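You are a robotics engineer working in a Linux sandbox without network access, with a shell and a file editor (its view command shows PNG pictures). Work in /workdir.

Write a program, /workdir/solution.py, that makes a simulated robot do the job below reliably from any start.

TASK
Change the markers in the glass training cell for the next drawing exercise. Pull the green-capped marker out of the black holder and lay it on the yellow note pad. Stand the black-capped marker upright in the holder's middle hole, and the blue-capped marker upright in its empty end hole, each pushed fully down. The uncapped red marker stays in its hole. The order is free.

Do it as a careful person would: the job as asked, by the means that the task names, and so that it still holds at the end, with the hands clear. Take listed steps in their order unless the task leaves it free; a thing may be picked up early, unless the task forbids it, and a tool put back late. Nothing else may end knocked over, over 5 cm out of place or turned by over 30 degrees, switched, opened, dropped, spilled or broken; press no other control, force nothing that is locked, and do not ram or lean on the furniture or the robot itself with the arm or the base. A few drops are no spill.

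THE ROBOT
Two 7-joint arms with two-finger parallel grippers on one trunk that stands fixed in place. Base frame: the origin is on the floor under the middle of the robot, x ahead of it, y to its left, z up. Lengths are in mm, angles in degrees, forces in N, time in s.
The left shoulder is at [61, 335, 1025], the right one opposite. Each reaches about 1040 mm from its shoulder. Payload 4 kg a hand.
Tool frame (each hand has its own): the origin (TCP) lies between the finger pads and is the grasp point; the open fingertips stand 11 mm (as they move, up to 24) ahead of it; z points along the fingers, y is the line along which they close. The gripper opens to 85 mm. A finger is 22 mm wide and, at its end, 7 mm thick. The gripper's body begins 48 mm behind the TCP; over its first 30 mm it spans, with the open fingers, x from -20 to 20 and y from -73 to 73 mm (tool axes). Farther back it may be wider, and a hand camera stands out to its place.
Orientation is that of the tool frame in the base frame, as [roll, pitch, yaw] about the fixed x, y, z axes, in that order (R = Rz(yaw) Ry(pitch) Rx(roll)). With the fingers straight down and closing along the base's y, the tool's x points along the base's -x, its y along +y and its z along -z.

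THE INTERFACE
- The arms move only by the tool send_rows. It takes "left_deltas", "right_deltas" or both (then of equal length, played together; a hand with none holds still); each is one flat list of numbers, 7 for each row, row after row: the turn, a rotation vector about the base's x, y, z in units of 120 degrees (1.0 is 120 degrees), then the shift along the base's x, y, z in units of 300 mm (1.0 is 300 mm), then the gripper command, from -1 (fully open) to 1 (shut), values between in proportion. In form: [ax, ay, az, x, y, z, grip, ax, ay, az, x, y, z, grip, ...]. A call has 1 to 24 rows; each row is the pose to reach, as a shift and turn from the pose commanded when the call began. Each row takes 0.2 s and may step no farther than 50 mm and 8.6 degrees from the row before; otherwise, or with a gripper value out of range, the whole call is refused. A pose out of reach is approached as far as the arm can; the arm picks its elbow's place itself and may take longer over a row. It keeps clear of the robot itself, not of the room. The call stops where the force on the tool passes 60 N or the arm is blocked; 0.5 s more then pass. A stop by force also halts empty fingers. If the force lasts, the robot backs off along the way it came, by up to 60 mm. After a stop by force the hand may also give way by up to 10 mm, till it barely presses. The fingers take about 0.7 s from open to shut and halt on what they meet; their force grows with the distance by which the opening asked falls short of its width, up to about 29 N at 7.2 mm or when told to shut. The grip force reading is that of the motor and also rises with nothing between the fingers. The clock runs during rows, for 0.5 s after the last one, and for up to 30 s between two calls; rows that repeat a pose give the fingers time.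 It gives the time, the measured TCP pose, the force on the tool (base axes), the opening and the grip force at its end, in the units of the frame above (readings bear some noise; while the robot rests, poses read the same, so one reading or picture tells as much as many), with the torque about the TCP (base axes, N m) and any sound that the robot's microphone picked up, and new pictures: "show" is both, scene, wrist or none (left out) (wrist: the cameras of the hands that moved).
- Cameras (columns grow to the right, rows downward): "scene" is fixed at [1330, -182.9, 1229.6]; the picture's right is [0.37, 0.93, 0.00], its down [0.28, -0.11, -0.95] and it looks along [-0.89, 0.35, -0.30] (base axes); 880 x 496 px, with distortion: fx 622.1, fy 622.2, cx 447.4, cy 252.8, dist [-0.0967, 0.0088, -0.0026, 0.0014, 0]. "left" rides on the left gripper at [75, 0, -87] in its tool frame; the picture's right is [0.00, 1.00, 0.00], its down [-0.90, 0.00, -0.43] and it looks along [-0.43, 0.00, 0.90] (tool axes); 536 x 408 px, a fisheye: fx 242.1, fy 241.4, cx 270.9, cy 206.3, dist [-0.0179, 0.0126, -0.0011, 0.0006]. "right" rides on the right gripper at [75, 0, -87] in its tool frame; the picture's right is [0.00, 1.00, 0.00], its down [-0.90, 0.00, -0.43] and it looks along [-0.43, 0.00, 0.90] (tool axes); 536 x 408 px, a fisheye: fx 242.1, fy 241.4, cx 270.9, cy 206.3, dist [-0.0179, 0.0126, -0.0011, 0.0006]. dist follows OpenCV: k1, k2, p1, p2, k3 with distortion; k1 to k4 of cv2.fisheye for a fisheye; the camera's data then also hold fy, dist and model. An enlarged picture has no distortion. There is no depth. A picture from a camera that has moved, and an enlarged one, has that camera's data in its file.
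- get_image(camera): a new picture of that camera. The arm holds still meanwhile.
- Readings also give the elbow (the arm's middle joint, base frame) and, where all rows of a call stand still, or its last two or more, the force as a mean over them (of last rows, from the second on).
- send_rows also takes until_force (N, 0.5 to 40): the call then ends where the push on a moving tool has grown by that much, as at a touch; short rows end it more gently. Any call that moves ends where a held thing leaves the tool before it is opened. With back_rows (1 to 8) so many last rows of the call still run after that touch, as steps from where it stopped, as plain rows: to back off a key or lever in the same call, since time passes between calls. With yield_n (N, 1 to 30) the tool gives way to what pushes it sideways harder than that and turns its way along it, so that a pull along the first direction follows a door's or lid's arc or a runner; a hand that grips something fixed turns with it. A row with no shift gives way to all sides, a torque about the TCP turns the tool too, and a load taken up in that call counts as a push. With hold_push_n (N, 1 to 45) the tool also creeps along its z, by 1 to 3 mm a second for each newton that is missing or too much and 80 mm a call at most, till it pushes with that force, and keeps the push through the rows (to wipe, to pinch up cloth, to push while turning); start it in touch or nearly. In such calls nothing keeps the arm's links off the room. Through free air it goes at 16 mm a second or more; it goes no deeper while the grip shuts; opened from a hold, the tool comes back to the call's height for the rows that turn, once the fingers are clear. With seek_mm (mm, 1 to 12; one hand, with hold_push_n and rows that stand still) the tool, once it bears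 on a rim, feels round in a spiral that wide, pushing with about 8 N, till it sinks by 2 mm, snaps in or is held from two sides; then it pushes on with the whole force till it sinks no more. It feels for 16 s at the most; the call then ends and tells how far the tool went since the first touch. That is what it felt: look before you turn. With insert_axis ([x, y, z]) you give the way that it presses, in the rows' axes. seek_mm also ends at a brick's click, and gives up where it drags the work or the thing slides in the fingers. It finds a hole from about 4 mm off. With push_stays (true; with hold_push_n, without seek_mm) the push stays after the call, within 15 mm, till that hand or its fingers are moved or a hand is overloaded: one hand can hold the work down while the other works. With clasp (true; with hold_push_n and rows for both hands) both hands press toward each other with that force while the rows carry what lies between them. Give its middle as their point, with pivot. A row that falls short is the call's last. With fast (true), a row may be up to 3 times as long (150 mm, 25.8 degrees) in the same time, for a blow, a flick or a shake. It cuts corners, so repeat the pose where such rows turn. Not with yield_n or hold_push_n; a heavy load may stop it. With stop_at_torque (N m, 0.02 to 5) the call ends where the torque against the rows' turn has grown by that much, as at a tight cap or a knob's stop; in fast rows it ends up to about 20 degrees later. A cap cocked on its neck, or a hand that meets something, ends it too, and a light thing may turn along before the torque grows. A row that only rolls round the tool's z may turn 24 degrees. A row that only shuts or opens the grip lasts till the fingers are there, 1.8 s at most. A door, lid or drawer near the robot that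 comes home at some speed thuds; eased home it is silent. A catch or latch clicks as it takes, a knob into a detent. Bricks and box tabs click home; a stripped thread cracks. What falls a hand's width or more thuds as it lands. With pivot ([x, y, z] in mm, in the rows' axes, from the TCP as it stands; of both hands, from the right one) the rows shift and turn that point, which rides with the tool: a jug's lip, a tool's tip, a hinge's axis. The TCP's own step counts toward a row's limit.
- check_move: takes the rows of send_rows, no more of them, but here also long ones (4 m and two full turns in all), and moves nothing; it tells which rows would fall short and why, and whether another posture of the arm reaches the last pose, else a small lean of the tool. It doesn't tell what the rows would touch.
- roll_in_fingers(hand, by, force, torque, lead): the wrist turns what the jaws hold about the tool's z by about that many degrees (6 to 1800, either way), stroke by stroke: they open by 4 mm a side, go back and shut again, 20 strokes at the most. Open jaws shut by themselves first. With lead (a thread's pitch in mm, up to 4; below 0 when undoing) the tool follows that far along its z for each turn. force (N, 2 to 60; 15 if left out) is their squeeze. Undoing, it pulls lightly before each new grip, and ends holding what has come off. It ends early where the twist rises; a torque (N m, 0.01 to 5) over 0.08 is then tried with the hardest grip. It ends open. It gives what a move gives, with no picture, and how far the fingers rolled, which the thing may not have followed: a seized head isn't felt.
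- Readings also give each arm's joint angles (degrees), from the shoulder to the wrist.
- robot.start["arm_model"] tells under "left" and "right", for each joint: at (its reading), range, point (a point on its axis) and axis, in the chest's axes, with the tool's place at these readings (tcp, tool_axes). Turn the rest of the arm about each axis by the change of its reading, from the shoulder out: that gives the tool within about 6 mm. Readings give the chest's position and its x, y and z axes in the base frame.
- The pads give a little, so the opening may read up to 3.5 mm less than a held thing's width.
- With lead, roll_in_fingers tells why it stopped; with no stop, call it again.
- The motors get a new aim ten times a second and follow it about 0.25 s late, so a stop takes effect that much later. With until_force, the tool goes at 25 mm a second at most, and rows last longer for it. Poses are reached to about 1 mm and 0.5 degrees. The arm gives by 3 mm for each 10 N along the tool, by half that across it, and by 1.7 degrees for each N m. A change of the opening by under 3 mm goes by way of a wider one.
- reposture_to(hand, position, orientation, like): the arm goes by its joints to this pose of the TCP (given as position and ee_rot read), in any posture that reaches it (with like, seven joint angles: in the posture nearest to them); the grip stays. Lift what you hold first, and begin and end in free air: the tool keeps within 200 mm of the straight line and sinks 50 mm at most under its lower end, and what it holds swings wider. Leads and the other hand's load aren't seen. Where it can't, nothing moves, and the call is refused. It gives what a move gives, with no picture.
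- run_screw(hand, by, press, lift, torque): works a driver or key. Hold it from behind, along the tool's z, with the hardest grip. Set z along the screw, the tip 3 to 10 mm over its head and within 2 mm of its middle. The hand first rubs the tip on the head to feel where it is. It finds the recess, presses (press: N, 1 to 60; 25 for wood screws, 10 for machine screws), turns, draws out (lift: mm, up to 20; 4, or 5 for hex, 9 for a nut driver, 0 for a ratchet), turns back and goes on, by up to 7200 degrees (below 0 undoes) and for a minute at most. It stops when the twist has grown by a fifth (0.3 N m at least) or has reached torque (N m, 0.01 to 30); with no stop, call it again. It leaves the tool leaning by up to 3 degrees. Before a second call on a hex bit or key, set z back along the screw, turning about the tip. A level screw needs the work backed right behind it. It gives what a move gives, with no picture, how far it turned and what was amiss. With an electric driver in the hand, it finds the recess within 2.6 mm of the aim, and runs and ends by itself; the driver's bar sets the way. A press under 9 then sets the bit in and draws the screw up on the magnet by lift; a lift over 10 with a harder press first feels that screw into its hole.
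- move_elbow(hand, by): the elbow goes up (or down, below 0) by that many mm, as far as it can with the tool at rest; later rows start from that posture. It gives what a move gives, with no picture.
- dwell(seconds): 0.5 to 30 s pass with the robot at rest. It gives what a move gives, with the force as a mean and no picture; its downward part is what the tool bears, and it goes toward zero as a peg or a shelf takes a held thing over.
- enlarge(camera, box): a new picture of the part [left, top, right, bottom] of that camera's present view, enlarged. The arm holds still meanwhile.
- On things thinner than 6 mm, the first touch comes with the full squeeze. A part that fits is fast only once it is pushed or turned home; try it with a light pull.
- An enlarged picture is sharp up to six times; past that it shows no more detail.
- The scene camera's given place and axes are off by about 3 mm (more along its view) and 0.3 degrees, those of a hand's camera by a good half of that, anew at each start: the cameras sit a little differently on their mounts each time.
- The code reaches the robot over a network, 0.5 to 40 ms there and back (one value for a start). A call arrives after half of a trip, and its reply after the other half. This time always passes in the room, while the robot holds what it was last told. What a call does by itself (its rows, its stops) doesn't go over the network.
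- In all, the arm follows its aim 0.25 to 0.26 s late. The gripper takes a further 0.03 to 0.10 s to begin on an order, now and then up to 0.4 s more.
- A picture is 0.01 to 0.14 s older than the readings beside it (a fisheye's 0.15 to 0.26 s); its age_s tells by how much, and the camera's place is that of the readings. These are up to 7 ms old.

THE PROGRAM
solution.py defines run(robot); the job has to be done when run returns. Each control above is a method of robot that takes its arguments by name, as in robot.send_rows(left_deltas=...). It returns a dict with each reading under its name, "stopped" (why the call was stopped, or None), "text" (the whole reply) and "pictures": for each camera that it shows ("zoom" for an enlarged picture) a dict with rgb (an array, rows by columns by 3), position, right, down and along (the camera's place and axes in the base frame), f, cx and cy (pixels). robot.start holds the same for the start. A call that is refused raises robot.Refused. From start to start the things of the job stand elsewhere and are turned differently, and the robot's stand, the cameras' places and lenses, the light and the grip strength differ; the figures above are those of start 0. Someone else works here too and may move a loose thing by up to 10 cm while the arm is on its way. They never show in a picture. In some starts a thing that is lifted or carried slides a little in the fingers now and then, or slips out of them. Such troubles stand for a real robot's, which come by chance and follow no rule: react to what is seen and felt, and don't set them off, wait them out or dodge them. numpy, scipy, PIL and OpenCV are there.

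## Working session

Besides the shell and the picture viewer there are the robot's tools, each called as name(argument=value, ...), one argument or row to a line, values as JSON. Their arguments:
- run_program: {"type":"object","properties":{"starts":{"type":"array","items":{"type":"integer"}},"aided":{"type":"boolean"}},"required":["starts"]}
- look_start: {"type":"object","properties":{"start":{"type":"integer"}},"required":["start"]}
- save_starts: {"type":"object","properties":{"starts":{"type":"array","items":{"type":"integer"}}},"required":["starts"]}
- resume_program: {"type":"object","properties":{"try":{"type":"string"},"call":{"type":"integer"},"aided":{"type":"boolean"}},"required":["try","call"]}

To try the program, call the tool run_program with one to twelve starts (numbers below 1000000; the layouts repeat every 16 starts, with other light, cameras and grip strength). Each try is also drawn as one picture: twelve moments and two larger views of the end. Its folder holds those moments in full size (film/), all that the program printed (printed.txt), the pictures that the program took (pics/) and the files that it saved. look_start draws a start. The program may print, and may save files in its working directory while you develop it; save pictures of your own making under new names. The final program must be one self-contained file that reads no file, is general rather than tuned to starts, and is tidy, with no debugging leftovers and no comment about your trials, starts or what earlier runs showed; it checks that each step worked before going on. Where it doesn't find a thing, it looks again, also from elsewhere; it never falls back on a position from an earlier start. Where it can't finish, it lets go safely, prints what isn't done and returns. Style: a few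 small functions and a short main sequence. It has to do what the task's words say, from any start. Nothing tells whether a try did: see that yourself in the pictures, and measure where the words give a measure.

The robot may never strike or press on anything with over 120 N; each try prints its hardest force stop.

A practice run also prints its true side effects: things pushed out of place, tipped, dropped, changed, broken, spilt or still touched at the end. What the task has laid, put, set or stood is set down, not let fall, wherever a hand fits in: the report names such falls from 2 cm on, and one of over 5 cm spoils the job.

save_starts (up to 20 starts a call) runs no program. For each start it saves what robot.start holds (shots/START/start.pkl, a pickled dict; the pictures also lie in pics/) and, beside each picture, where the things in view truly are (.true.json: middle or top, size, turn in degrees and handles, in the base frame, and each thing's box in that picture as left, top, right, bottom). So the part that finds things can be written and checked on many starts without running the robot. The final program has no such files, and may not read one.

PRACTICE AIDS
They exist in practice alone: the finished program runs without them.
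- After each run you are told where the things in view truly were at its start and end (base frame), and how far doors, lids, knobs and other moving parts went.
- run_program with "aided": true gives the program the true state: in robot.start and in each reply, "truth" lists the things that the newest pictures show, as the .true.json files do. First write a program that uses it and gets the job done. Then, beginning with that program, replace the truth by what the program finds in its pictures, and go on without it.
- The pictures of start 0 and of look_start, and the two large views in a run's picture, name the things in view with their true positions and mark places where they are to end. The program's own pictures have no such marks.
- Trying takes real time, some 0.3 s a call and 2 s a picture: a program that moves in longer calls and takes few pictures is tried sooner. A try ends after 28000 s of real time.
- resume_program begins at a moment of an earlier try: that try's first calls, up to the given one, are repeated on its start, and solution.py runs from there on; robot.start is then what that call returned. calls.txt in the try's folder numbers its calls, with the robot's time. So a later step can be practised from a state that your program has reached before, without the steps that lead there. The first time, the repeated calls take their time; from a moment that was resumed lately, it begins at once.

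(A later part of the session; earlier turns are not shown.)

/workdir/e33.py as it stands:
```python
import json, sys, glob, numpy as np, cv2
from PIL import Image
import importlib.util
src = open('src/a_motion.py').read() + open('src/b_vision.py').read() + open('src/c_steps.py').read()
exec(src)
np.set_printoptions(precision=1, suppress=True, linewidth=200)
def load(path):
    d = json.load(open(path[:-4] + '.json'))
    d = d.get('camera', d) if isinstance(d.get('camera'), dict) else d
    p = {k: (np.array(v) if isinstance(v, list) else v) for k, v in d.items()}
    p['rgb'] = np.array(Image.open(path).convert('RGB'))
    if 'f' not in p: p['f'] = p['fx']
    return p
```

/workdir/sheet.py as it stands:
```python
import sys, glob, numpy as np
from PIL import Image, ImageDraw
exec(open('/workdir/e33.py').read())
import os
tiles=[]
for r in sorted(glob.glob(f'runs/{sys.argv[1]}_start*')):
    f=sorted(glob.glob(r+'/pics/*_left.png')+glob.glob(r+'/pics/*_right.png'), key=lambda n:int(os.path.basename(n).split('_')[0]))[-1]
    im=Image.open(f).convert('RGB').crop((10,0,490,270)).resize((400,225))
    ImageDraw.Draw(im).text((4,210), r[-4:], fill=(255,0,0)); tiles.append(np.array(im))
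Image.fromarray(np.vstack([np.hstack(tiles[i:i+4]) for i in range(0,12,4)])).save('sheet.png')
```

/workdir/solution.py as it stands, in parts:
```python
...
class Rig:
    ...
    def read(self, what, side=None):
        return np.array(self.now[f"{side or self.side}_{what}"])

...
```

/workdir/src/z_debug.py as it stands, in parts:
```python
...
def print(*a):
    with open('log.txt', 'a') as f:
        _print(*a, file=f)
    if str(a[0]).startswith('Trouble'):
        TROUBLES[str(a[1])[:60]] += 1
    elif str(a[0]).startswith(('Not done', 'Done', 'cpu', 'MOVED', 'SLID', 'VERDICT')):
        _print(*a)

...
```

View /workdir/sheet.png

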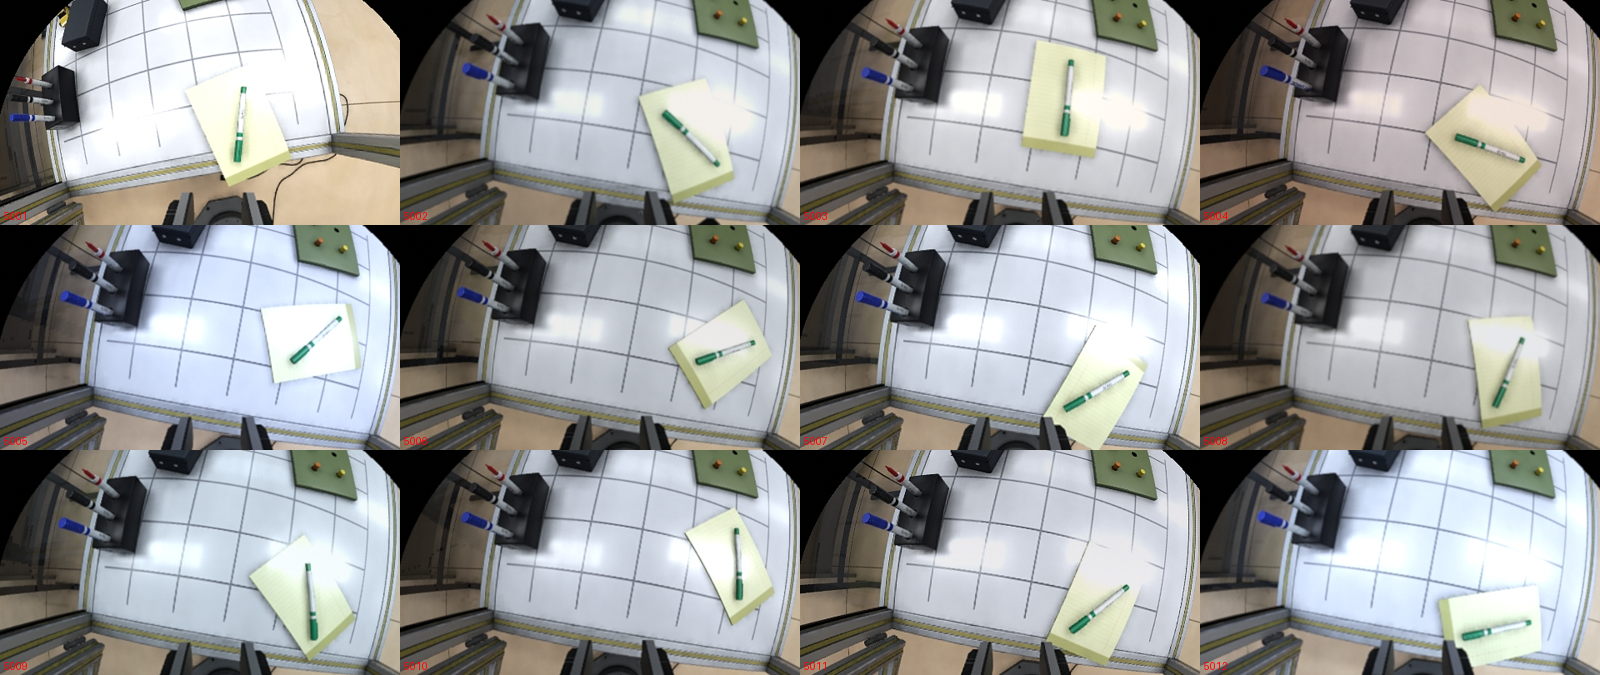

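run_program(
  starts=[6000,6002,6003,6004,6005,6006,6007,6008,6009,6010,6012,6015],
)

```text
start 6000: the program ran to its end; ended at 355 s after 185 calls; force stops 0; side effects: none; picture: runs/038_start6000/film.png
truly, at the start (base frame, mm): green marker middle [739.0, 281.0, 943.0], turned 180.0 degrees; note pad middle [695.0, -80.0, 850.0], turned 108.0 degrees; black marker middle [672.0, 255.0, 851.0], turned 159.0 degrees; black marker holder second hole top [778.0, 281.0, 877.0], turned -179.0 degrees; blue marker middle [766.0, 122.0, 851.0], turned -90.0 degrees; black marker holder third hole top [739.0, 281.0, 877.0], turned -179.0 degrees; cell door middle [251.0, 401.0, 1227.0], turned to 105.0 degrees (shut 0.0, open 110.0); marker cap middle [739.0, 281.0, 999.0], turned 180.0 degrees; marker cap middle [655.0, 202.0, 852.0], turned 159.0 degrees
truly, at the end (base frame, mm): green marker middle [700.0, -77.0, 859.0], turned -95.0 degrees; note pad middle [695.0, -80.0, 850.0], turned 108.0 degrees; black marker middle [778.0, 280.0, 943.0], turned -114.0 degrees; black marker holder second hole top [778.0, 281.0, 877.0], turned -179.0 degrees; blue marker middle [740.0, 279.0, 943.0], turned -104.0 degrees; black marker holder third hole top [739.0, 281.0, 877.0], turned -179.0 degrees; cell door middle [251.0, 401.0, 1227.0], turned to 105.0 degrees (shut 0.0, open 110.0)
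truly, parts that move: cell door turns from 0 (shut) to 110 (open) degrees: 105 at the start, 105 to 105 on the way, 105 at the end; toy car wheel turns from 0 (shut) to 360 (open) degrees: 0 at the start, 0 to 0 on the way, 0 at the end; toy car wheel turns from 0 (shut) to 360 (open) degrees: 0 at the start, 0 to 0 on the way, 0 at the end; toy car wheel turns from 0 (shut) to 360 (open) degrees: 0 at the start, 0 to 0 on the way, 0 at the end; controller main switch turns from 0 (shut) to 90 (open) degrees: 90 at the start, 90 to 90 on the way, 90 at the end
Trouble: the marker slipped out of the fingers
Trouble: the marker slipped out of the fingers
Done.

start 6002: the program ran to its end; ended at 274 s after 139 calls; force stops 0; side effects: none; picture: runs/038_start6002/film.png
truly, at the start (base frame, mm): green marker middle [689.0, 281.0, 943.0], turned -180.0 degrees; note pad middle [709.0, -132.0, 848.0], turned 129.0 degrees; black marker middle [622.0, 256.0, 851.0], turned 159.0 degrees; black marker holder second hole top [728.0, 282.0, 877.0], turned -179.0 degrees; blue marker middle [716.0, 122.0, 851.0], turned -90.0 degrees; black marker holder third hole top [689.0, 281.0, 877.0], turned -179.0 degrees; cell door middle [201.0, 401.0, 1227.0], turned to 105.0 degrees (shut 0.0, open 110.0); marker cap middle [689.0, 281.0, 999.0], turned -180.0 degrees; marker cap middle [605.0, 202.0, 852.0], turned 159.0 degrees; marker cap middle [702.0, 326.0, 852.0], turned 89.0 degrees; red marker middle [766.0, 282.0, 943.0], turned -180.0 degrees; black marker holder middle [739.0, 282.0, 876.0], turned -179.0 degrees
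truly, at the end (base frame, mm): green marker middle [715.0, -128.0, 857.0], turned -81.0 degrees; note pad middle [709.0, -131.0, 848.0], turned 129.0 degrees; black marker middle [726.0, 280.0, 943.0], turned -113.0 degrees; black marker holder second hole top [727.0, 282.0, 877.0], turned -179.0 degrees; blue marker middle [688.0, 280.0, 943.0], turned -99.0 degrees; black marker holder third hole top [689.0, 281.0, 877.0], turned -179.0 degrees; cell door middle [201.0, 401.0, 1227.0], turned to 105.0 degrees (shut 0.0, open 110.0)
truly, parts that move: cell door turns from 0 (shut) to 110 (open) degrees: 105 at the start, 105 to 105 on the way, 105 at the end; toy car wheel turns from 0 (shut) to 360 (open) degrees: 0 at the start, 0 to 0 on the way, 0 at the end; toy car wheel turns from 0 (shut) to 360 (open) degrees: 0 at the start, 0 to 0 on the way, 0 at the end; toy car wheel turns from 0 (shut) to 360 (open) degrees: 0 at the start, 0 to 0 on the way, 0 at the end
Trouble: the marker slipped out of the fingers
Done.

start 6003: the program ran to its end; ended at 272 s after 139 calls; force stops 0; side effects: none; picture: runs/038_start6003/film.png
truly, at the start (base frame, mm): green marker middle [739.0, 381.0, 943.0], turned 180.0 degrees; note pad middle [667.0, 35.0, 850.0], turned 75.0 degrees; black marker middle [672.0, 355.0, 851.0], turned 159.0 degrees; black marker holder second hole top [778.0, 381.0, 877.0], turned -179.0 degrees; blue marker middle [766.0, 222.0, 851.0], turned -90.0 degrees; black marker holder third hole top [739.0, 381.0, 877.0], turned -179.0 degrees; cell door middle [251.0, 501.0, 1227.0], turned to 105.0 degrees (shut 0.0, open 110.0); marker cap middle [739.0, 381.0, 999.0], turned 180.0 degrees
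truly, at the end (base frame, mm): green marker middle [677.0, 37.0, 859.0], turned -118.0 degrees; note pad middle [667.0, 35.0, 850.0], turned 75.0 degrees; black marker middle [779.0, 382.0, 943.0], turned -114.0 degrees; black marker holder second hole top [778.0, 381.0, 877.0], turned -179.0 degrees; blue marker middle [740.0, 382.0, 943.0], turned -99.0 degrees; black marker holder third hole top [739.0, 381.0, 877.0], turned -179.0 degrees; cell door middle [251.0, 501.0, 1227.0], turned to 105.0 degrees (shut 0.0, open 110.0)
truly, parts that move: cell door turns from 0 (shut) to 110 (open) degrees: 105 at the start, 105 to 105 on the way, 105 at the end; toy car wheel turns from 0 (shut) to 360 (open) degrees: 0 at the start, 0 to 0 on the way, 0 at the end; toy car wheel turns from 0 (shut) to 360 (open) degrees: 0 at the start, 0 to 0 on the way, 0 at the end; toy car wheel turns from 0 (shut) to 360 (open) degrees: 0 at the start, 0 to 0 on the way, 0 at the end; toy car wheel turns from 0 (shut) to 360 (open) degrees: 0 at the start, 0 to 0 on the way, 0 at the end; controller main switch turns from 0 (shut) to 90 (open) degrees: 90 at the start, 90 to 90 on the way, 90 at the end
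Done.

start 6004: the program ran to its end; ended at 402 s after 217 calls; force stops 0; side effects: none; picture: runs/038_start6004/film.png
truly, at the start (base frame, mm): green marker middle [739.0, 331.0, 943.0], turned 180.0 degrees; note pad middle [624.0, -21.0, 850.0], turned 19.0 degrees; black marker middle [672.0, 305.0, 851.0], turned 159.0 degrees; black marker holder second hole top [778.0, 331.0, 877.0], turned -179.0 degrees; blue marker middle [766.0, 172.0, 851.0], turned -90.0 degrees; black marker holder third hole top [739.0, 331.0, 877.0], turned -179.0 degrees; cell door middle [251.0, 451.0, 1227.0], turned to 105.0 degrees (shut 0.0, open 110.0); marker cap middle [739.0, 331.0, 999.0], turned 180.0 degrees; marker cap middle [655.0, 252.0, 852.0], turned 159.0 degrees
truly, at the end (base frame, mm): green marker middle [629.0, -26.0, 859.0], turned -144.0 degrees; note pad middle [623.0, -22.0, 850.0], turned 19.0 degrees; black marker middle [778.0, 334.0, 943.0], turned -111.0 degrees; black marker holder second hole top [778.0, 332.0, 877.0], turned -179.0 degrees; blue marker middle [741.0, 333.0, 943.0], turned -100.0 degrees; black marker holder third hole top [739.0, 331.0, 877.0], turned -179.0 degrees; cell door middle [251.0, 451.0, 1227.0], turned to 105.0 degrees (shut 0.0, open 110.0)
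truly, parts that move: cell door turns from 0 (shut) to 110 (open) degrees: 105 at the start, 105 to 105 on the way, 105 at the end; toy car wheel turns from 0 (shut) to 360 (open) degrees: 0 at the start, 0 to 0 on the way, 0 at the end; toy car wheel turns from 0 (shut) to 360 (open) degrees: 0 at the start, 0 to 0 on the way, 0 at the end; toy car wheel turns from 0 (shut) to 360 (open) degrees: 0 at the start, 0 to 0 on the way, 0 at the end; toy car wheel turns from 0 (shut) to 360 (open) degrees: 0 at the start, 0 to 0 on the way, 0 at the end; controller main switch turns from 0 (shut) to 90 (open) degrees: 90 at the start, 90 to 90 on the way, 90 at the end
Done.

start 6005: the program ran to its end; ended at 590 s after 310 calls; force stops 0; side effects: none; picture: runs/038_start6005/film.png
truly, at the start (base frame, mm): green marker middle [739.0, 331.0, 943.0], turned 180.0 degrees; note pad middle [648.0, -39.0, 850.0], turned 56.0 degrees; black marker middle [672.0, 305.0, 851.0], turned 159.0 degrees; blue marker middle [766.0, 172.0, 851.0], turned -90.0 degrees; black marker holder third hole top [739.0, 331.0, 877.0], turned -179.0 degrees; cell door middle [251.0, 451.0, 1227.0], turned to 105.0 degrees (shut 0.0, open 110.0); cell door handle middle [-15.0, 568.0, 1170.0], turned to 0.0 degrees (shut 0.0, open 90.0); marker cap middle [655.0, 252.0, 852.0], turned 159.0 degrees
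truly, at the end (base frame, mm): green marker middle [647.0, -42.0, 859.0], turned -139.0 degrees; note pad middle [647.0, -40.0, 850.0], turned 56.0 degrees; black marker middle [777.0, 331.0, 943.0], turned -111.0 degrees; black marker holder second hole top [778.0, 331.0, 877.0], turned -179.0 degrees; blue marker middle [740.0, 332.0, 943.0], turned 37.0 degrees; black marker holder third hole top [739.0, 331.0, 877.0], turned -179.0 degrees; cell door middle [251.0, 451.0, 1227.0], turned to 105.0 degrees (shut 0.0, open 110.0); cell door handle middle [-15.0, 568.0, 1170.0], turned to 0.0 degrees (shut 0.0, open 90.0)
truly, parts that move: cell door turns from 0 (shut) to 110 (open) degrees: 105 at the start, 105 to 105 on the way, 105 at the end; cell door handle turns from 0 (shut) to 90 (open) degrees: 0 at the start, 0 to 0 on the way, 0 at the end; toy car wheel turns from 0 (shut) to 360 (open) degrees: 0 at the start, 0 to 0 on the way, 0 at the end; toy car wheel turns from 0 (shut) to 360 (open) degrees: 0 at the start, 0 to 0 on the way, 0 at the end; toy car wheel turns from 0 (shut) to 360 (open) degrees: 0 at the start, 0 to 0 on the way, 0 at the end; toy car wheel turns from 0 (shut) to 360 (open) degrees: 0 at the start, 0 to 0 on the way, 0 at the end; controller main switch turns from 0 (shut) to 90 (open) degrees: 90 at the start, 90 to 90 on the way, 90 at the end
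Trouble: the marker slipped out of the fingers
Trouble: the marker slipped out of the fingers
Done.

start 6006: the program ran to its end; ended at 273 s after 139 calls; force stops 0; side effects: none; picture: runs/038_start6006/film.png
truly, at the start (base frame, mm): green marker middle [739.0, 281.0, 943.0], turned 180.0 degrees; note pad middle [655.0, -132.0, 850.0], turned -121.0 degrees; black marker middle [672.0, 255.0, 851.0], turned 159.0 degrees; black marker holder second hole top [778.0, 281.0, 877.0], turned -179.0 degrees; blue marker middle [766.0, 122.0, 851.0], turned -90.0 degrees; black marker holder third hole top [739.0, 281.0, 877.0], turned -179.0 degrees; cell door middle [251.0, 401.0, 1227.0], turned to 105.0 degrees (shut 0.0, open 110.0); marker cap middle [739.0, 281.0, 999.0], turned 180.0 degrees; marker cap middle [655.0, 202.0, 852.0], turned 159.0 degrees
truly, at the end (base frame, mm): green marker middle [658.0, -133.0, 859.0], turned -146.0 degrees; note pad middle [654.0, -133.0, 850.0], turned -121.0 degrees; black marker middle [778.0, 281.0, 943.0], turned -119.0 degrees; black marker holder second hole top [778.0, 282.0, 877.0], turned -179.0 degrees; blue marker middle [739.0, 282.0, 943.0], turned -94.0 degrees; black marker holder third hole top [739.0, 281.0, 877.0], turned -179.0 degrees; cell door middle [251.0, 401.0, 1227.0], turned to 105.0 degrees (shut 0.0, open 110.0)
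truly, parts that move: cell door turns from 0 (shut) to 110 (open) degrees: 105 at the start, 105 to 105 on the way, 105 at the end; toy car wheel turns from 0 (shut) to 360 (open) degrees: 0 at the start, 0 to 0 on the way, 0 at the end; controller main switch turns from 0 (shut) to 90 (open) degrees: 90 at the start, 90 to 90 on the way, 90 at the end; toy car wheel turns from 0 (shut) to 360 (open) degrees: 0 at the start, 0 to 0 on the way, 0 at the end; toy car wheel turns from 0 (shut) to 360 (open) degrees: 0 at the start, 0 to 0 on the way, 0 at the end; toy car wheel turns from 0 (shut) to 360 (open) degrees: 0 at the start, 0 to 0 on the way, 0 at the end
Done.

start 6007: the program ran to its end; ended at 316 s after 170 calls; force stops 0; side effects: none; picture: runs/038_start6007/film.png
truly, at the start (base frame, mm): green marker middle [689.0, 281.0, 943.0], turned -180.0 degrees; note pad middle [598.0, -81.0, 850.0], turned 118.0 degrees; black marker middle [622.0, 256.0, 851.0], turned 159.0 degrees; black marker holder second hole top [728.0, 282.0, 877.0], turned -179.0 degrees; blue marker middle [716.0, 122.0, 851.0], turned -90.0 degrees; black marker holder third hole top [689.0, 281.0, 877.0], turned -179.0 degrees; cell door middle [201.0, 401.0, 1227.0], turned to 105.0 degrees (shut 0.0, open 110.0); marker cap middle [689.0, 281.0, 999.0], turned -180.0 degrees; marker cap middle [605.0, 202.0, 852.0], turned 159.0 degrees
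truly, at the end (base frame, mm): green marker middle [605.0, -80.0, 859.0], turned -89.0 degrees; note pad middle [598.0, -80.0, 850.0], turned 118.0 degrees; black marker middle [728.0, 283.0, 943.0], turned -113.0 degrees; black marker holder second hole top [728.0, 282.0, 877.0], turned -179.0 degrees; blue marker middle [690.0, 283.0, 943.0], turned -101.0 degrees; black marker holder third hole top [689.0, 281.0, 877.0], turned -179.0 degrees; cell door middle [201.0, 401.0, 1227.0], turned to 105.0 degrees (shut 0.0, open 110.0)
truly, parts that move: cell door turns from 0 (shut) to 110 (open) degrees: 105 at the start, 105 to 105 on the way, 105 at the end; toy car wheel turns from 0 (shut) to 360 (open) degrees: 0 at the start, 0 to 0 on the way, 0 at the end; toy car wheel turns from 0 (shut) to 360 (open) degrees: 0 at the start, 0 to 0 on the way, 0 at the end; toy car wheel turns from 0 (shut) to 360 (open) degrees: 0 at the start, 0 to 0 on the way, 0 at the end; controller main switch turns from 0 (shut) to 90 (open) degrees: 90 at the start, 90 to 90 on the way, 90 at the end; toy car wheel turns from 0 (shut) to 360 (open) degrees: 0 at the start, 0 to 0 on the way, 0 at the end
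Done.

start 6008: the program ran to its end; ended at 274 s after 140 calls; force stops 0; side effects: none; picture: runs/038_start6008/film.png
truly, at the start (base frame, mm): green marker middle [739.0, 281.0, 943.0], turned 180.0 degrees; note pad middle [783.0, -95.0, 848.0], turned -171.0 degrees; black marker middle [672.0, 255.0, 851.0], turned 159.0 degrees; black marker holder second hole top [778.0, 281.0, 877.0], turned -179.0 degrees; blue marker middle [766.0, 122.0, 851.0], turned -90.0 degrees; black marker holder third hole top [739.0, 281.0, 877.0], turned -179.0 degrees; cell door middle [251.0, 401.0, 1227.0], turned to 105.0 degrees (shut 0.0, open 110.0); marker cap middle [739.0, 281.0, 999.0], turned 180.0 degrees; marker cap middle [655.0, 202.0, 852.0], turned 159.0 degrees
truly, at the end (base frame, mm): green marker middle [789.0, -97.0, 857.0], turned -142.0 degrees; note pad middle [784.0, -95.0, 848.0], turned -171.0 degrees; black marker middle [778.0, 282.0, 943.0], turned -114.0 degrees; black marker holder second hole top [778.0, 281.0, 877.0], turned -179.0 degrees; blue marker middle [739.0, 282.0, 943.0], turned -111.0 degrees; black marker holder third hole top [739.0, 281.0, 877.0], turned -179.0 degrees; cell door middle [251.0, 401.0, 1227.0], turned to 105.0 degrees (shut 0.0, open 110.0); cell door handle middle [-15.0, 518.0, 1170.0], turned to 0.0 degrees (shut 0.0, open 90.0)
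truly, parts that move: cell door turns from 0 (shut) to 110 (open) degrees: 105 at the start, 105 to 105 on the way, 105 at the end; toy car wheel turns from 0 (shut) to 360 (open) degrees: 0 at the start, 0 to 0 on the way, 0 at the end; toy car wheel turns from 0 (shut) to 360 (open) degrees: 0 at the start, 0 to 0 on the way, 0 at the end; toy car wheel turns from 0 (shut) to 360 (open) degrees: 0 at the start, 0 to 0 on the way, 0 at the end; controller main switch turns from 0 (shut) to 90 (open) degrees: 90 at the start, 90 to 90 on the way, 90 at the end; cell door handle turns from 0 (shut) to 90 (open) degrees: 0 at the start, 0 to 0 on the way, 0 at the end
Done.

start 6009: the program ran to its end; ended at 292 s after 155 calls; force stops 0; side effects: none; picture: runs/038_start6009/film.png
truly, at the start (base frame, mm): green marker middle [739.0, 281.0, 943.0], turned 180.0 degrees; note pad middle [632.0, -90.0, 850.0], turned 103.0 degrees; black marker middle [672.0, 255.0, 851.0], turned 159.0 degrees; black marker holder second hole top [778.0, 281.0, 877.0], turned -179.0 degrees; blue marker middle [766.0, 122.0, 851.0], turned -90.0 degrees; black marker holder third hole top [739.0, 281.0, 877.0], turned -179.0 degrees; cell door middle [251.0, 401.0, 1227.0], turned to 105.0 degrees (shut 0.0, open 110.0); cell door handle middle [-15.0, 518.0, 1170.0], turned to 0.0 degrees (shut 0.0, open 90.0)
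truly, at the end (base frame, mm): green marker middle [638.0, -90.0, 859.0], turned -102.0 degrees; note pad middle [632.0, -90.0, 850.0], turned 103.0 degrees; black marker middle [778.0, 282.0, 943.0], turned -113.0 degrees; black marker holder second hole top [778.0, 281.0, 877.0], turned -179.0 degrees; blue marker middle [740.0, 280.0, 943.0], turned -103.0 degrees; black marker holder third hole top [739.0, 281.0, 877.0], turned -179.0 degrees; cell door middle [251.0, 401.0, 1227.0], turned to 105.0 degrees (shut 0.0, open 110.0)
truly, parts that move: cell door turns from 0 (shut) to 110 (open) degrees: 105 at the start, 105 to 105 on the way, 105 at the end; cell door handle turns from 0 (shut) to 90 (open) degrees: 0 at the start, 0 to 0 on the way, 0 at the end; toy car wheel turns from 0 (shut) to 360 (open) degrees: 0 at the start, 0 to 0 on the way, 0 at the end; controller main switch turns from 0 (shut) to 90 (open) degrees: 90 at the start, 90 to 90 on the way, 90 at the end; toy car wheel turns from 0 (shut) to 360 (open) degrees: 0 at the start, 0 to 0 on the way, 0 at the end; toy car wheel turns from 0 (shut) to 360 (open) degrees: 0 at the start, 0 to 0 on the way, 0 at the end
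Done.

start 6010: the program ran to its end; ended at 358 s after 188 calls; force stops 0; side effects: none; picture: runs/038_start6010/film.png
truly, at the start (base frame, mm): green marker middle [686.0, -288.0, 943.0], turned 135.0 degrees; note pad middle [427.0, -479.0, 850.0], turned 73.0 degrees; black marker middle [621.0, -259.0, 851.0], turned 114.0 degrees; black marker holder second hole top [714.0, -315.0, 877.0], turned 136.0 degrees; blue marker middle [593.0, -420.0, 851.0], turned -135.0 degrees; black marker holder third hole top [686.0, -288.0, 877.0], turned 136.0 degrees; cell door middle [426.0, 141.0, 1227.0], turned to 105.0 degrees (shut 0.0, open 110.0); marker cap middle [686.0, -288.0, 999.0], turned 135.0 degrees; marker cap middle [571.0, -285.0, 852.0], turned 114.0 degrees; red marker middle [741.0, -342.0, 943.0], turned 135.0 degrees; marker cap middle [634.0, -458.0, 852.0], turned -135.0 degrees; peg middle [599.0, -690.0, 863.0], turned 135.0 degrees; black marker holder middle [722.0, -323.0, 876.0], turned 136.0 degrees; peg middle [563.0, -738.0, 863.0], turned 135.0 degrees
truly, at the end (base frame, mm): green marker middle [419.0, -474.0, 859.0], turned 59.0 degrees; note pad middle [427.0, -479.0, 850.0], turned 73.0 degrees; black marker middle [714.0, -314.0, 943.0], turned 157.0 degrees; black marker holder second hole top [714.0, -315.0, 877.0], turned 136.0 degrees; blue marker middle [685.0, -287.0, 943.0], turned -112.0 degrees; black marker holder third hole top [686.0, -288.0, 877.0], turned 136.0 degrees; cell door middle [426.0, 141.0, 1227.0], turned to 105.0 degrees (shut 0.0, open 110.0); cell door handle middle [320.0, 412.0, 1170.0], turned to 0.0 degrees (shut 0.0, open 90.0)
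truly, parts that move: cell door turns from 0 (shut) to 110 (open) degrees: 105 at the start, 105 to 105 on the way, 105 at the end; cell door handle turns from 0 (shut) to 90 (open) degrees: 0 at the start, 0 to 0 on the way, 0 at the end; toy car wheel turns from 0 (shut) to 360 (open) degrees: 0 at the start, 0 to 0 on the way, 0 at the end
Trouble: the marker slipped out of the fingers
Trouble: the marker slipped out of the fingers
Done.

start 6012: the program ran to its end; ended at 233 s after 118 calls; force stops 0; side effects: none; picture: runs/038_start6012/film.png
truly, at the start (base frame, mm): green marker middle [689.0, 331.0, 943.0], turned 180.0 degrees; note pad middle [627.0, 8.0, 850.0], turned 142.0 degrees; black marker middle [622.0, 305.0, 851.0], turned 159.0 degrees; black marker holder second hole top [728.0, 332.0, 877.0], turned -179.0 degrees; blue marker middle [716.0, 172.0, 851.0], turned -90.0 degrees; black marker holder third hole top [689.0, 331.0, 877.0], turned -179.0 degrees; cell door middle [201.0, 451.0, 1227.0], turned to 105.0 degrees (shut 0.0, open 110.0); marker cap middle [605.0, 252.0, 852.0], turned 159.0 degrees
truly, at the end (base frame, mm): green marker middle [624.0, 2.0, 859.0], turned 171.0 degrees; note pad middle [627.0, 8.0, 850.0], turned 142.0 degrees; black marker middle [730.0, 333.0, 943.0], turned -115.0 degrees; black marker holder second hole top [728.0, 331.0, 877.0], turned -179.0 degrees; blue marker middle [691.0, 331.0, 943.0], turned -95.0 degrees; black marker holder third hole top [690.0, 330.0, 877.0], turned -179.0 degrees; cell door middle [201.0, 451.0, 1227.0], turned to 105.0 degrees (shut 0.0, open 110.0)
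truly, parts that move: cell door turns from 0 (shut) to 110 (open) degrees: 105 at the start, 105 to 105 on the way, 105 at the end; toy car wheel turns from 0 (shut) to 360 (open) degrees: 0 at the start, 0 to 0 on the way, 0 at the end; toy car wheel turns from 0 (shut) to 360 (open) degrees: 0 at the start, 0 to 0 on the way, 0 at the end; toy car wheel turns from 0 (shut) to 360 (open) degrees: 0 at the start, 0 to 0 on the way, 0 at the end
Done.

start 6015: the program ran to its end; ended at 283 s after 145 calls; force stops 0; side effects: none; picture: runs/038_start6015/film.png
truly, at the start (base frame, mm): green marker middle [689.0, 281.0, 943.0], turned -180.0 degrees; note pad middle [601.0, -66.0, 850.0], turned -111.0 degrees; black marker middle [622.0, 256.0, 851.0], turned 159.0 degrees; black marker holder second hole top [728.0, 282.0, 877.0], turned -179.0 degrees; blue marker middle [716.0, 122.0, 851.0], turned -90.0 degrees; black marker holder third hole top [689.0, 281.0, 877.0], turned -179.0 degrees; cell door middle [201.0, 401.0, 1227.0], turned to 105.0 degrees (shut 0.0, open 110.0); marker cap middle [689.0, 281.0, 999.0], turned -180.0 degrees
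truly, at the end (base frame, mm): green marker middle [612.0, -71.0, 859.0], turned -138.0 degrees; note pad middle [601.0, -66.0, 850.0], turned -111.0 degrees; black marker middle [728.0, 284.0, 943.0], turned -114.0 degrees; black marker holder second hole top [728.0, 282.0, 877.0], turned -179.0 degrees; blue marker middle [691.0, 283.0, 943.0], turned -98.0 degrees; black marker holder third hole top [690.0, 281.0, 877.0], turned -179.0 degrees; cell door middle [201.0, 401.0, 1227.0], turned to 105.0 degrees (shut 0.0, open 110.0); cell door handle middle [-65.0, 518.0, 1170.0], turned to 0.0 degrees (shut 0.0, open 90.0)
truly, parts that move: cell door turns from 0 (shut) to 110 (open) degrees: 105 at the start, 105 to 105 on the way, 105 at the end; toy car wheel turns from 0 (shut) to 360 (open) degrees: 0 at the start, 0 to 0 on the way, 0 at the end; toy car wheel turns from 0 (shut) to 360 (open) degrees: 0 at the start, 0 to 0 on the way, 0 at the end; toy car wheel turns from 0 (shut) to 360 (open) degrees: 0 at the start, 0 to 0 on the way, 0 at the end; toy car wheel turns from 0 (shut) to 360 (open) degrees: 0 at the start, 0 to 0 on the way, 0 at the end; cell door handle turns from 0 (shut) to 90 (open) degrees: 0 at the start, 0 to 0 on the way, 0 at the end
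Done.
```

```bash
cd /workdir && cmp solution.py old/final_037.py && echo same && wc -l solution.py && python -c "import ast;ast.parse(open('solution.py').read());print('parses')" && grep -nE "open\(|pickle|truth|imwrite|\.save|debug|DEBUG" solution.py; python sheet.py 038; ls -la sheet.png; ls
```

```text
same
840 solution.py
parses
-rw-r--r-- 1 agent agent 1463811 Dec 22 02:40 sheet.png
aided_main.py
build.sh
e1.py
e10.py
e11.py
e12.py
e13.py
e14.py
e15.py
e16.py
e17.py
e18.py
e19.py
e2.py
e20.py
e21.py
e22.py
e23.py
e24.py
e25.py
e26.py
e27.py
e28.py
e29.py
e3.py
e30.py
e31.py
e33.py
e34.py
e35.py
e36.py
e37.pkl
e37.py
e38.py
e39.py
e4.py
e40.py
e41.py
e42.py
e43.pkl
e43.py
e44.pkl
e44.py
e45.py
e5.py
e6.py
e7.py
e8.py
e9.py
ev.py
kin.py
lg.sh
lib.py
motion.py
o1.txt
o2.txt
old
ov.py
pics
runs
sheet.png
sheet.py
shots
show.py
sm.sh
solution.py
src
start0
surveys.pkl
t3.py
t4.py
t5.py
t6.py
t7.py
tp2.py
tplan.py
v3004.png
v4009.png
var1.py
vision.py
```

View /workdir/sheet.png

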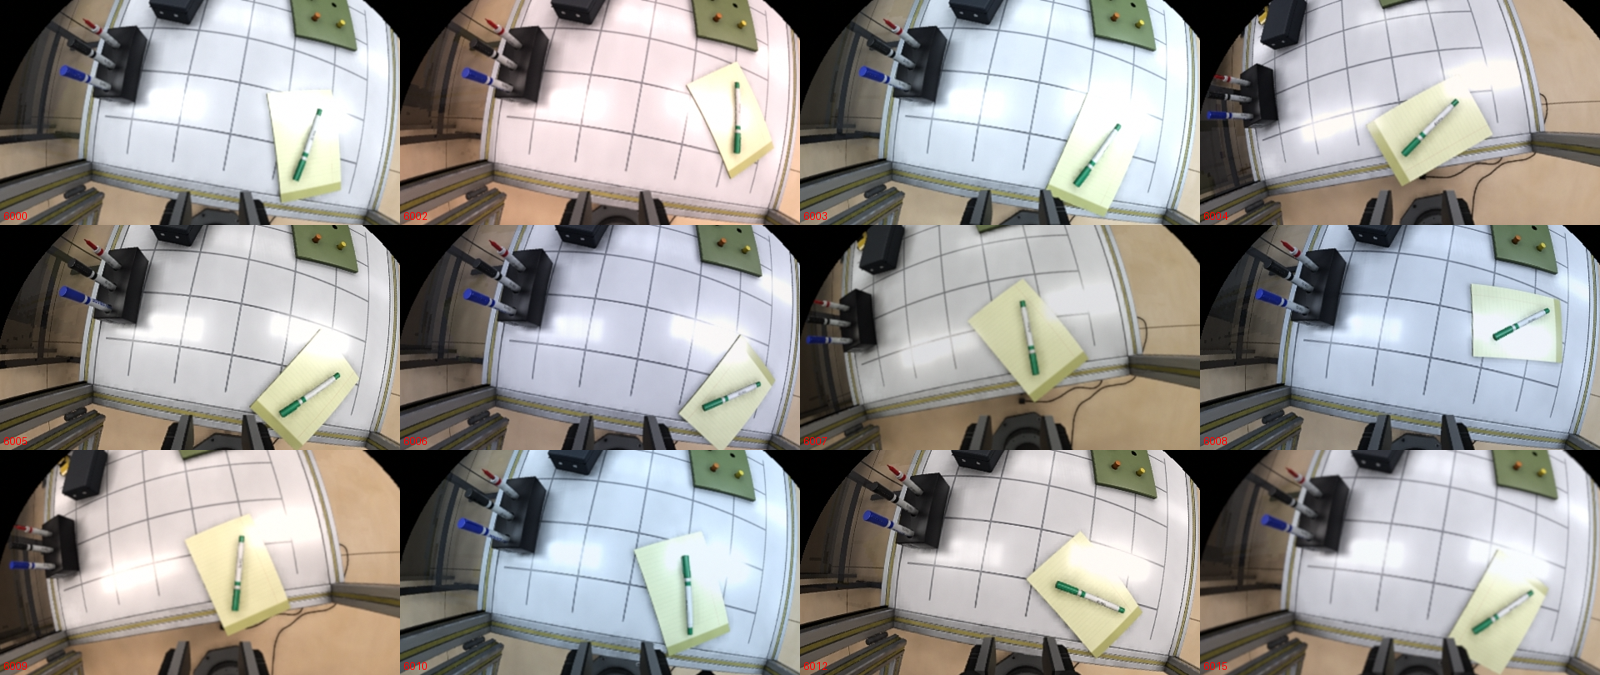

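```bash
cd /workdir && cat sheet.py; ls runs | tail -30; for d in runs/038*; do echo "== $d"; ls $d | head; done | head -40
```

```text
import sys, glob, numpy as np
from PIL import Image, ImageDraw
exec(open('/workdir/e33.py').read())
import os
tiles=[]
for r in sorted(glob.glob(f'runs/{sys.argv[1]}_start*')):
    f=sorted(glob.glob(r+'/pics/*_left.png')+glob.glob(r+'/pics/*_right.png'), key=lambda n:int(os.path.basename(n).split('_')[0]))[-1]
    im=Image.open(f).convert('RGB').crop((10,0,490,270)).resize((400,225))
    ImageDraw.Draw(im).text((4,210), r[-4:], fill=(255,0,0)); tiles.append(np.array(im))
Image.fromarray(np.vstack([np.hstack(tiles[i:i+4]) for i in range(0,12,4)])).save('sheet.png')
036_start4008
036_start4009
036_start4010
036_start4011
036_start4012
036_start4013
037_start5001
037_start5002
037_start5003
037_start5004
037_start5005
037_start5006
037_start5007
037_start5008
037_start5009
037_start5010
037_start5011
037_start5012
038_start6000
038_start6002
038_start6003
038_start6004
038_start6005
038_start6006
038_start6007
038_start6008
038_start6009
038_start6010
038_start6012
038_start6015
== runs/038_start6000
calls.txt
film
film.png
pics
printed.txt
solution.py
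== runs/038_start6002
calls.txt
film
film.png
pics
printed.txt
solution.py
== runs/038_start6003
calls.txt
film
film.png
pics
printed.txt
solution.py
== runs/038_start6004
calls.txt
film
film.png
pics
printed.txt
solution.py
== runs/038_start6005
calls.txt
film
film.png
pics
printed.txt
solution.py
== runs/038_start6006
calls.txt
film
film.png
pics
```

```bash
cd /workdir && for d in runs/037_* runs/038_*; do cmp -s $d/solution.py solution.py && s=same || s=DIFF; echo "== $d $s"; cat $d/printed.txt | cut -c1-170 | head -12; done
```

```text
== runs/037_start5001 same
Done.
== runs/037_start5002 same
Trouble: the marker slipped out of the fingers
Trouble: the marker slipped out of the fingers
Done.
== runs/037_start5003 same
Done.
== runs/037_start5004 same
Trouble: the marker slipped out of the fingers
Done.
== runs/037_start5005 same
Done.
== runs/037_start5006 same
Done.
== runs/037_start5007 same
Done.
== runs/037_start5008 same
Done.
== runs/037_start5009 same
Done.
== runs/037_start5010 same
Done.
== runs/037_start5011 same
Done.
== runs/037_start5012 same
Trouble: the marker slipped out of the fingers
Trouble: the marker slipped out of the fingers
Done.
== runs/038_start6000 same
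Trouble: the marker slipped out of the fingers
Trouble: the marker slipped out of the fingers
Done.
== runs/038_start6002 same
Trouble: the marker slipped out of the fingers
Done.
== runs/038_start6003 same
Done.
== runs/038_start6004 same
Done.
== runs/038_start6005 same
Trouble: the marker slipped out of the fingers
Trouble: the marker slipped out of the fingers
Done.
== runs/038_start6006 same
Done.
== runs/038_start6007 same
Done.
== runs/038_start6008 same
Done.
== runs/038_start6009 same
Done.
== runs/038_start6010 same
Trouble: the marker slipped out of the fingers
Trouble: the marker slipped out of the fingers
Done.
== runs/038_start6012 same
Done.
== runs/038_start6015 same
Done.
```

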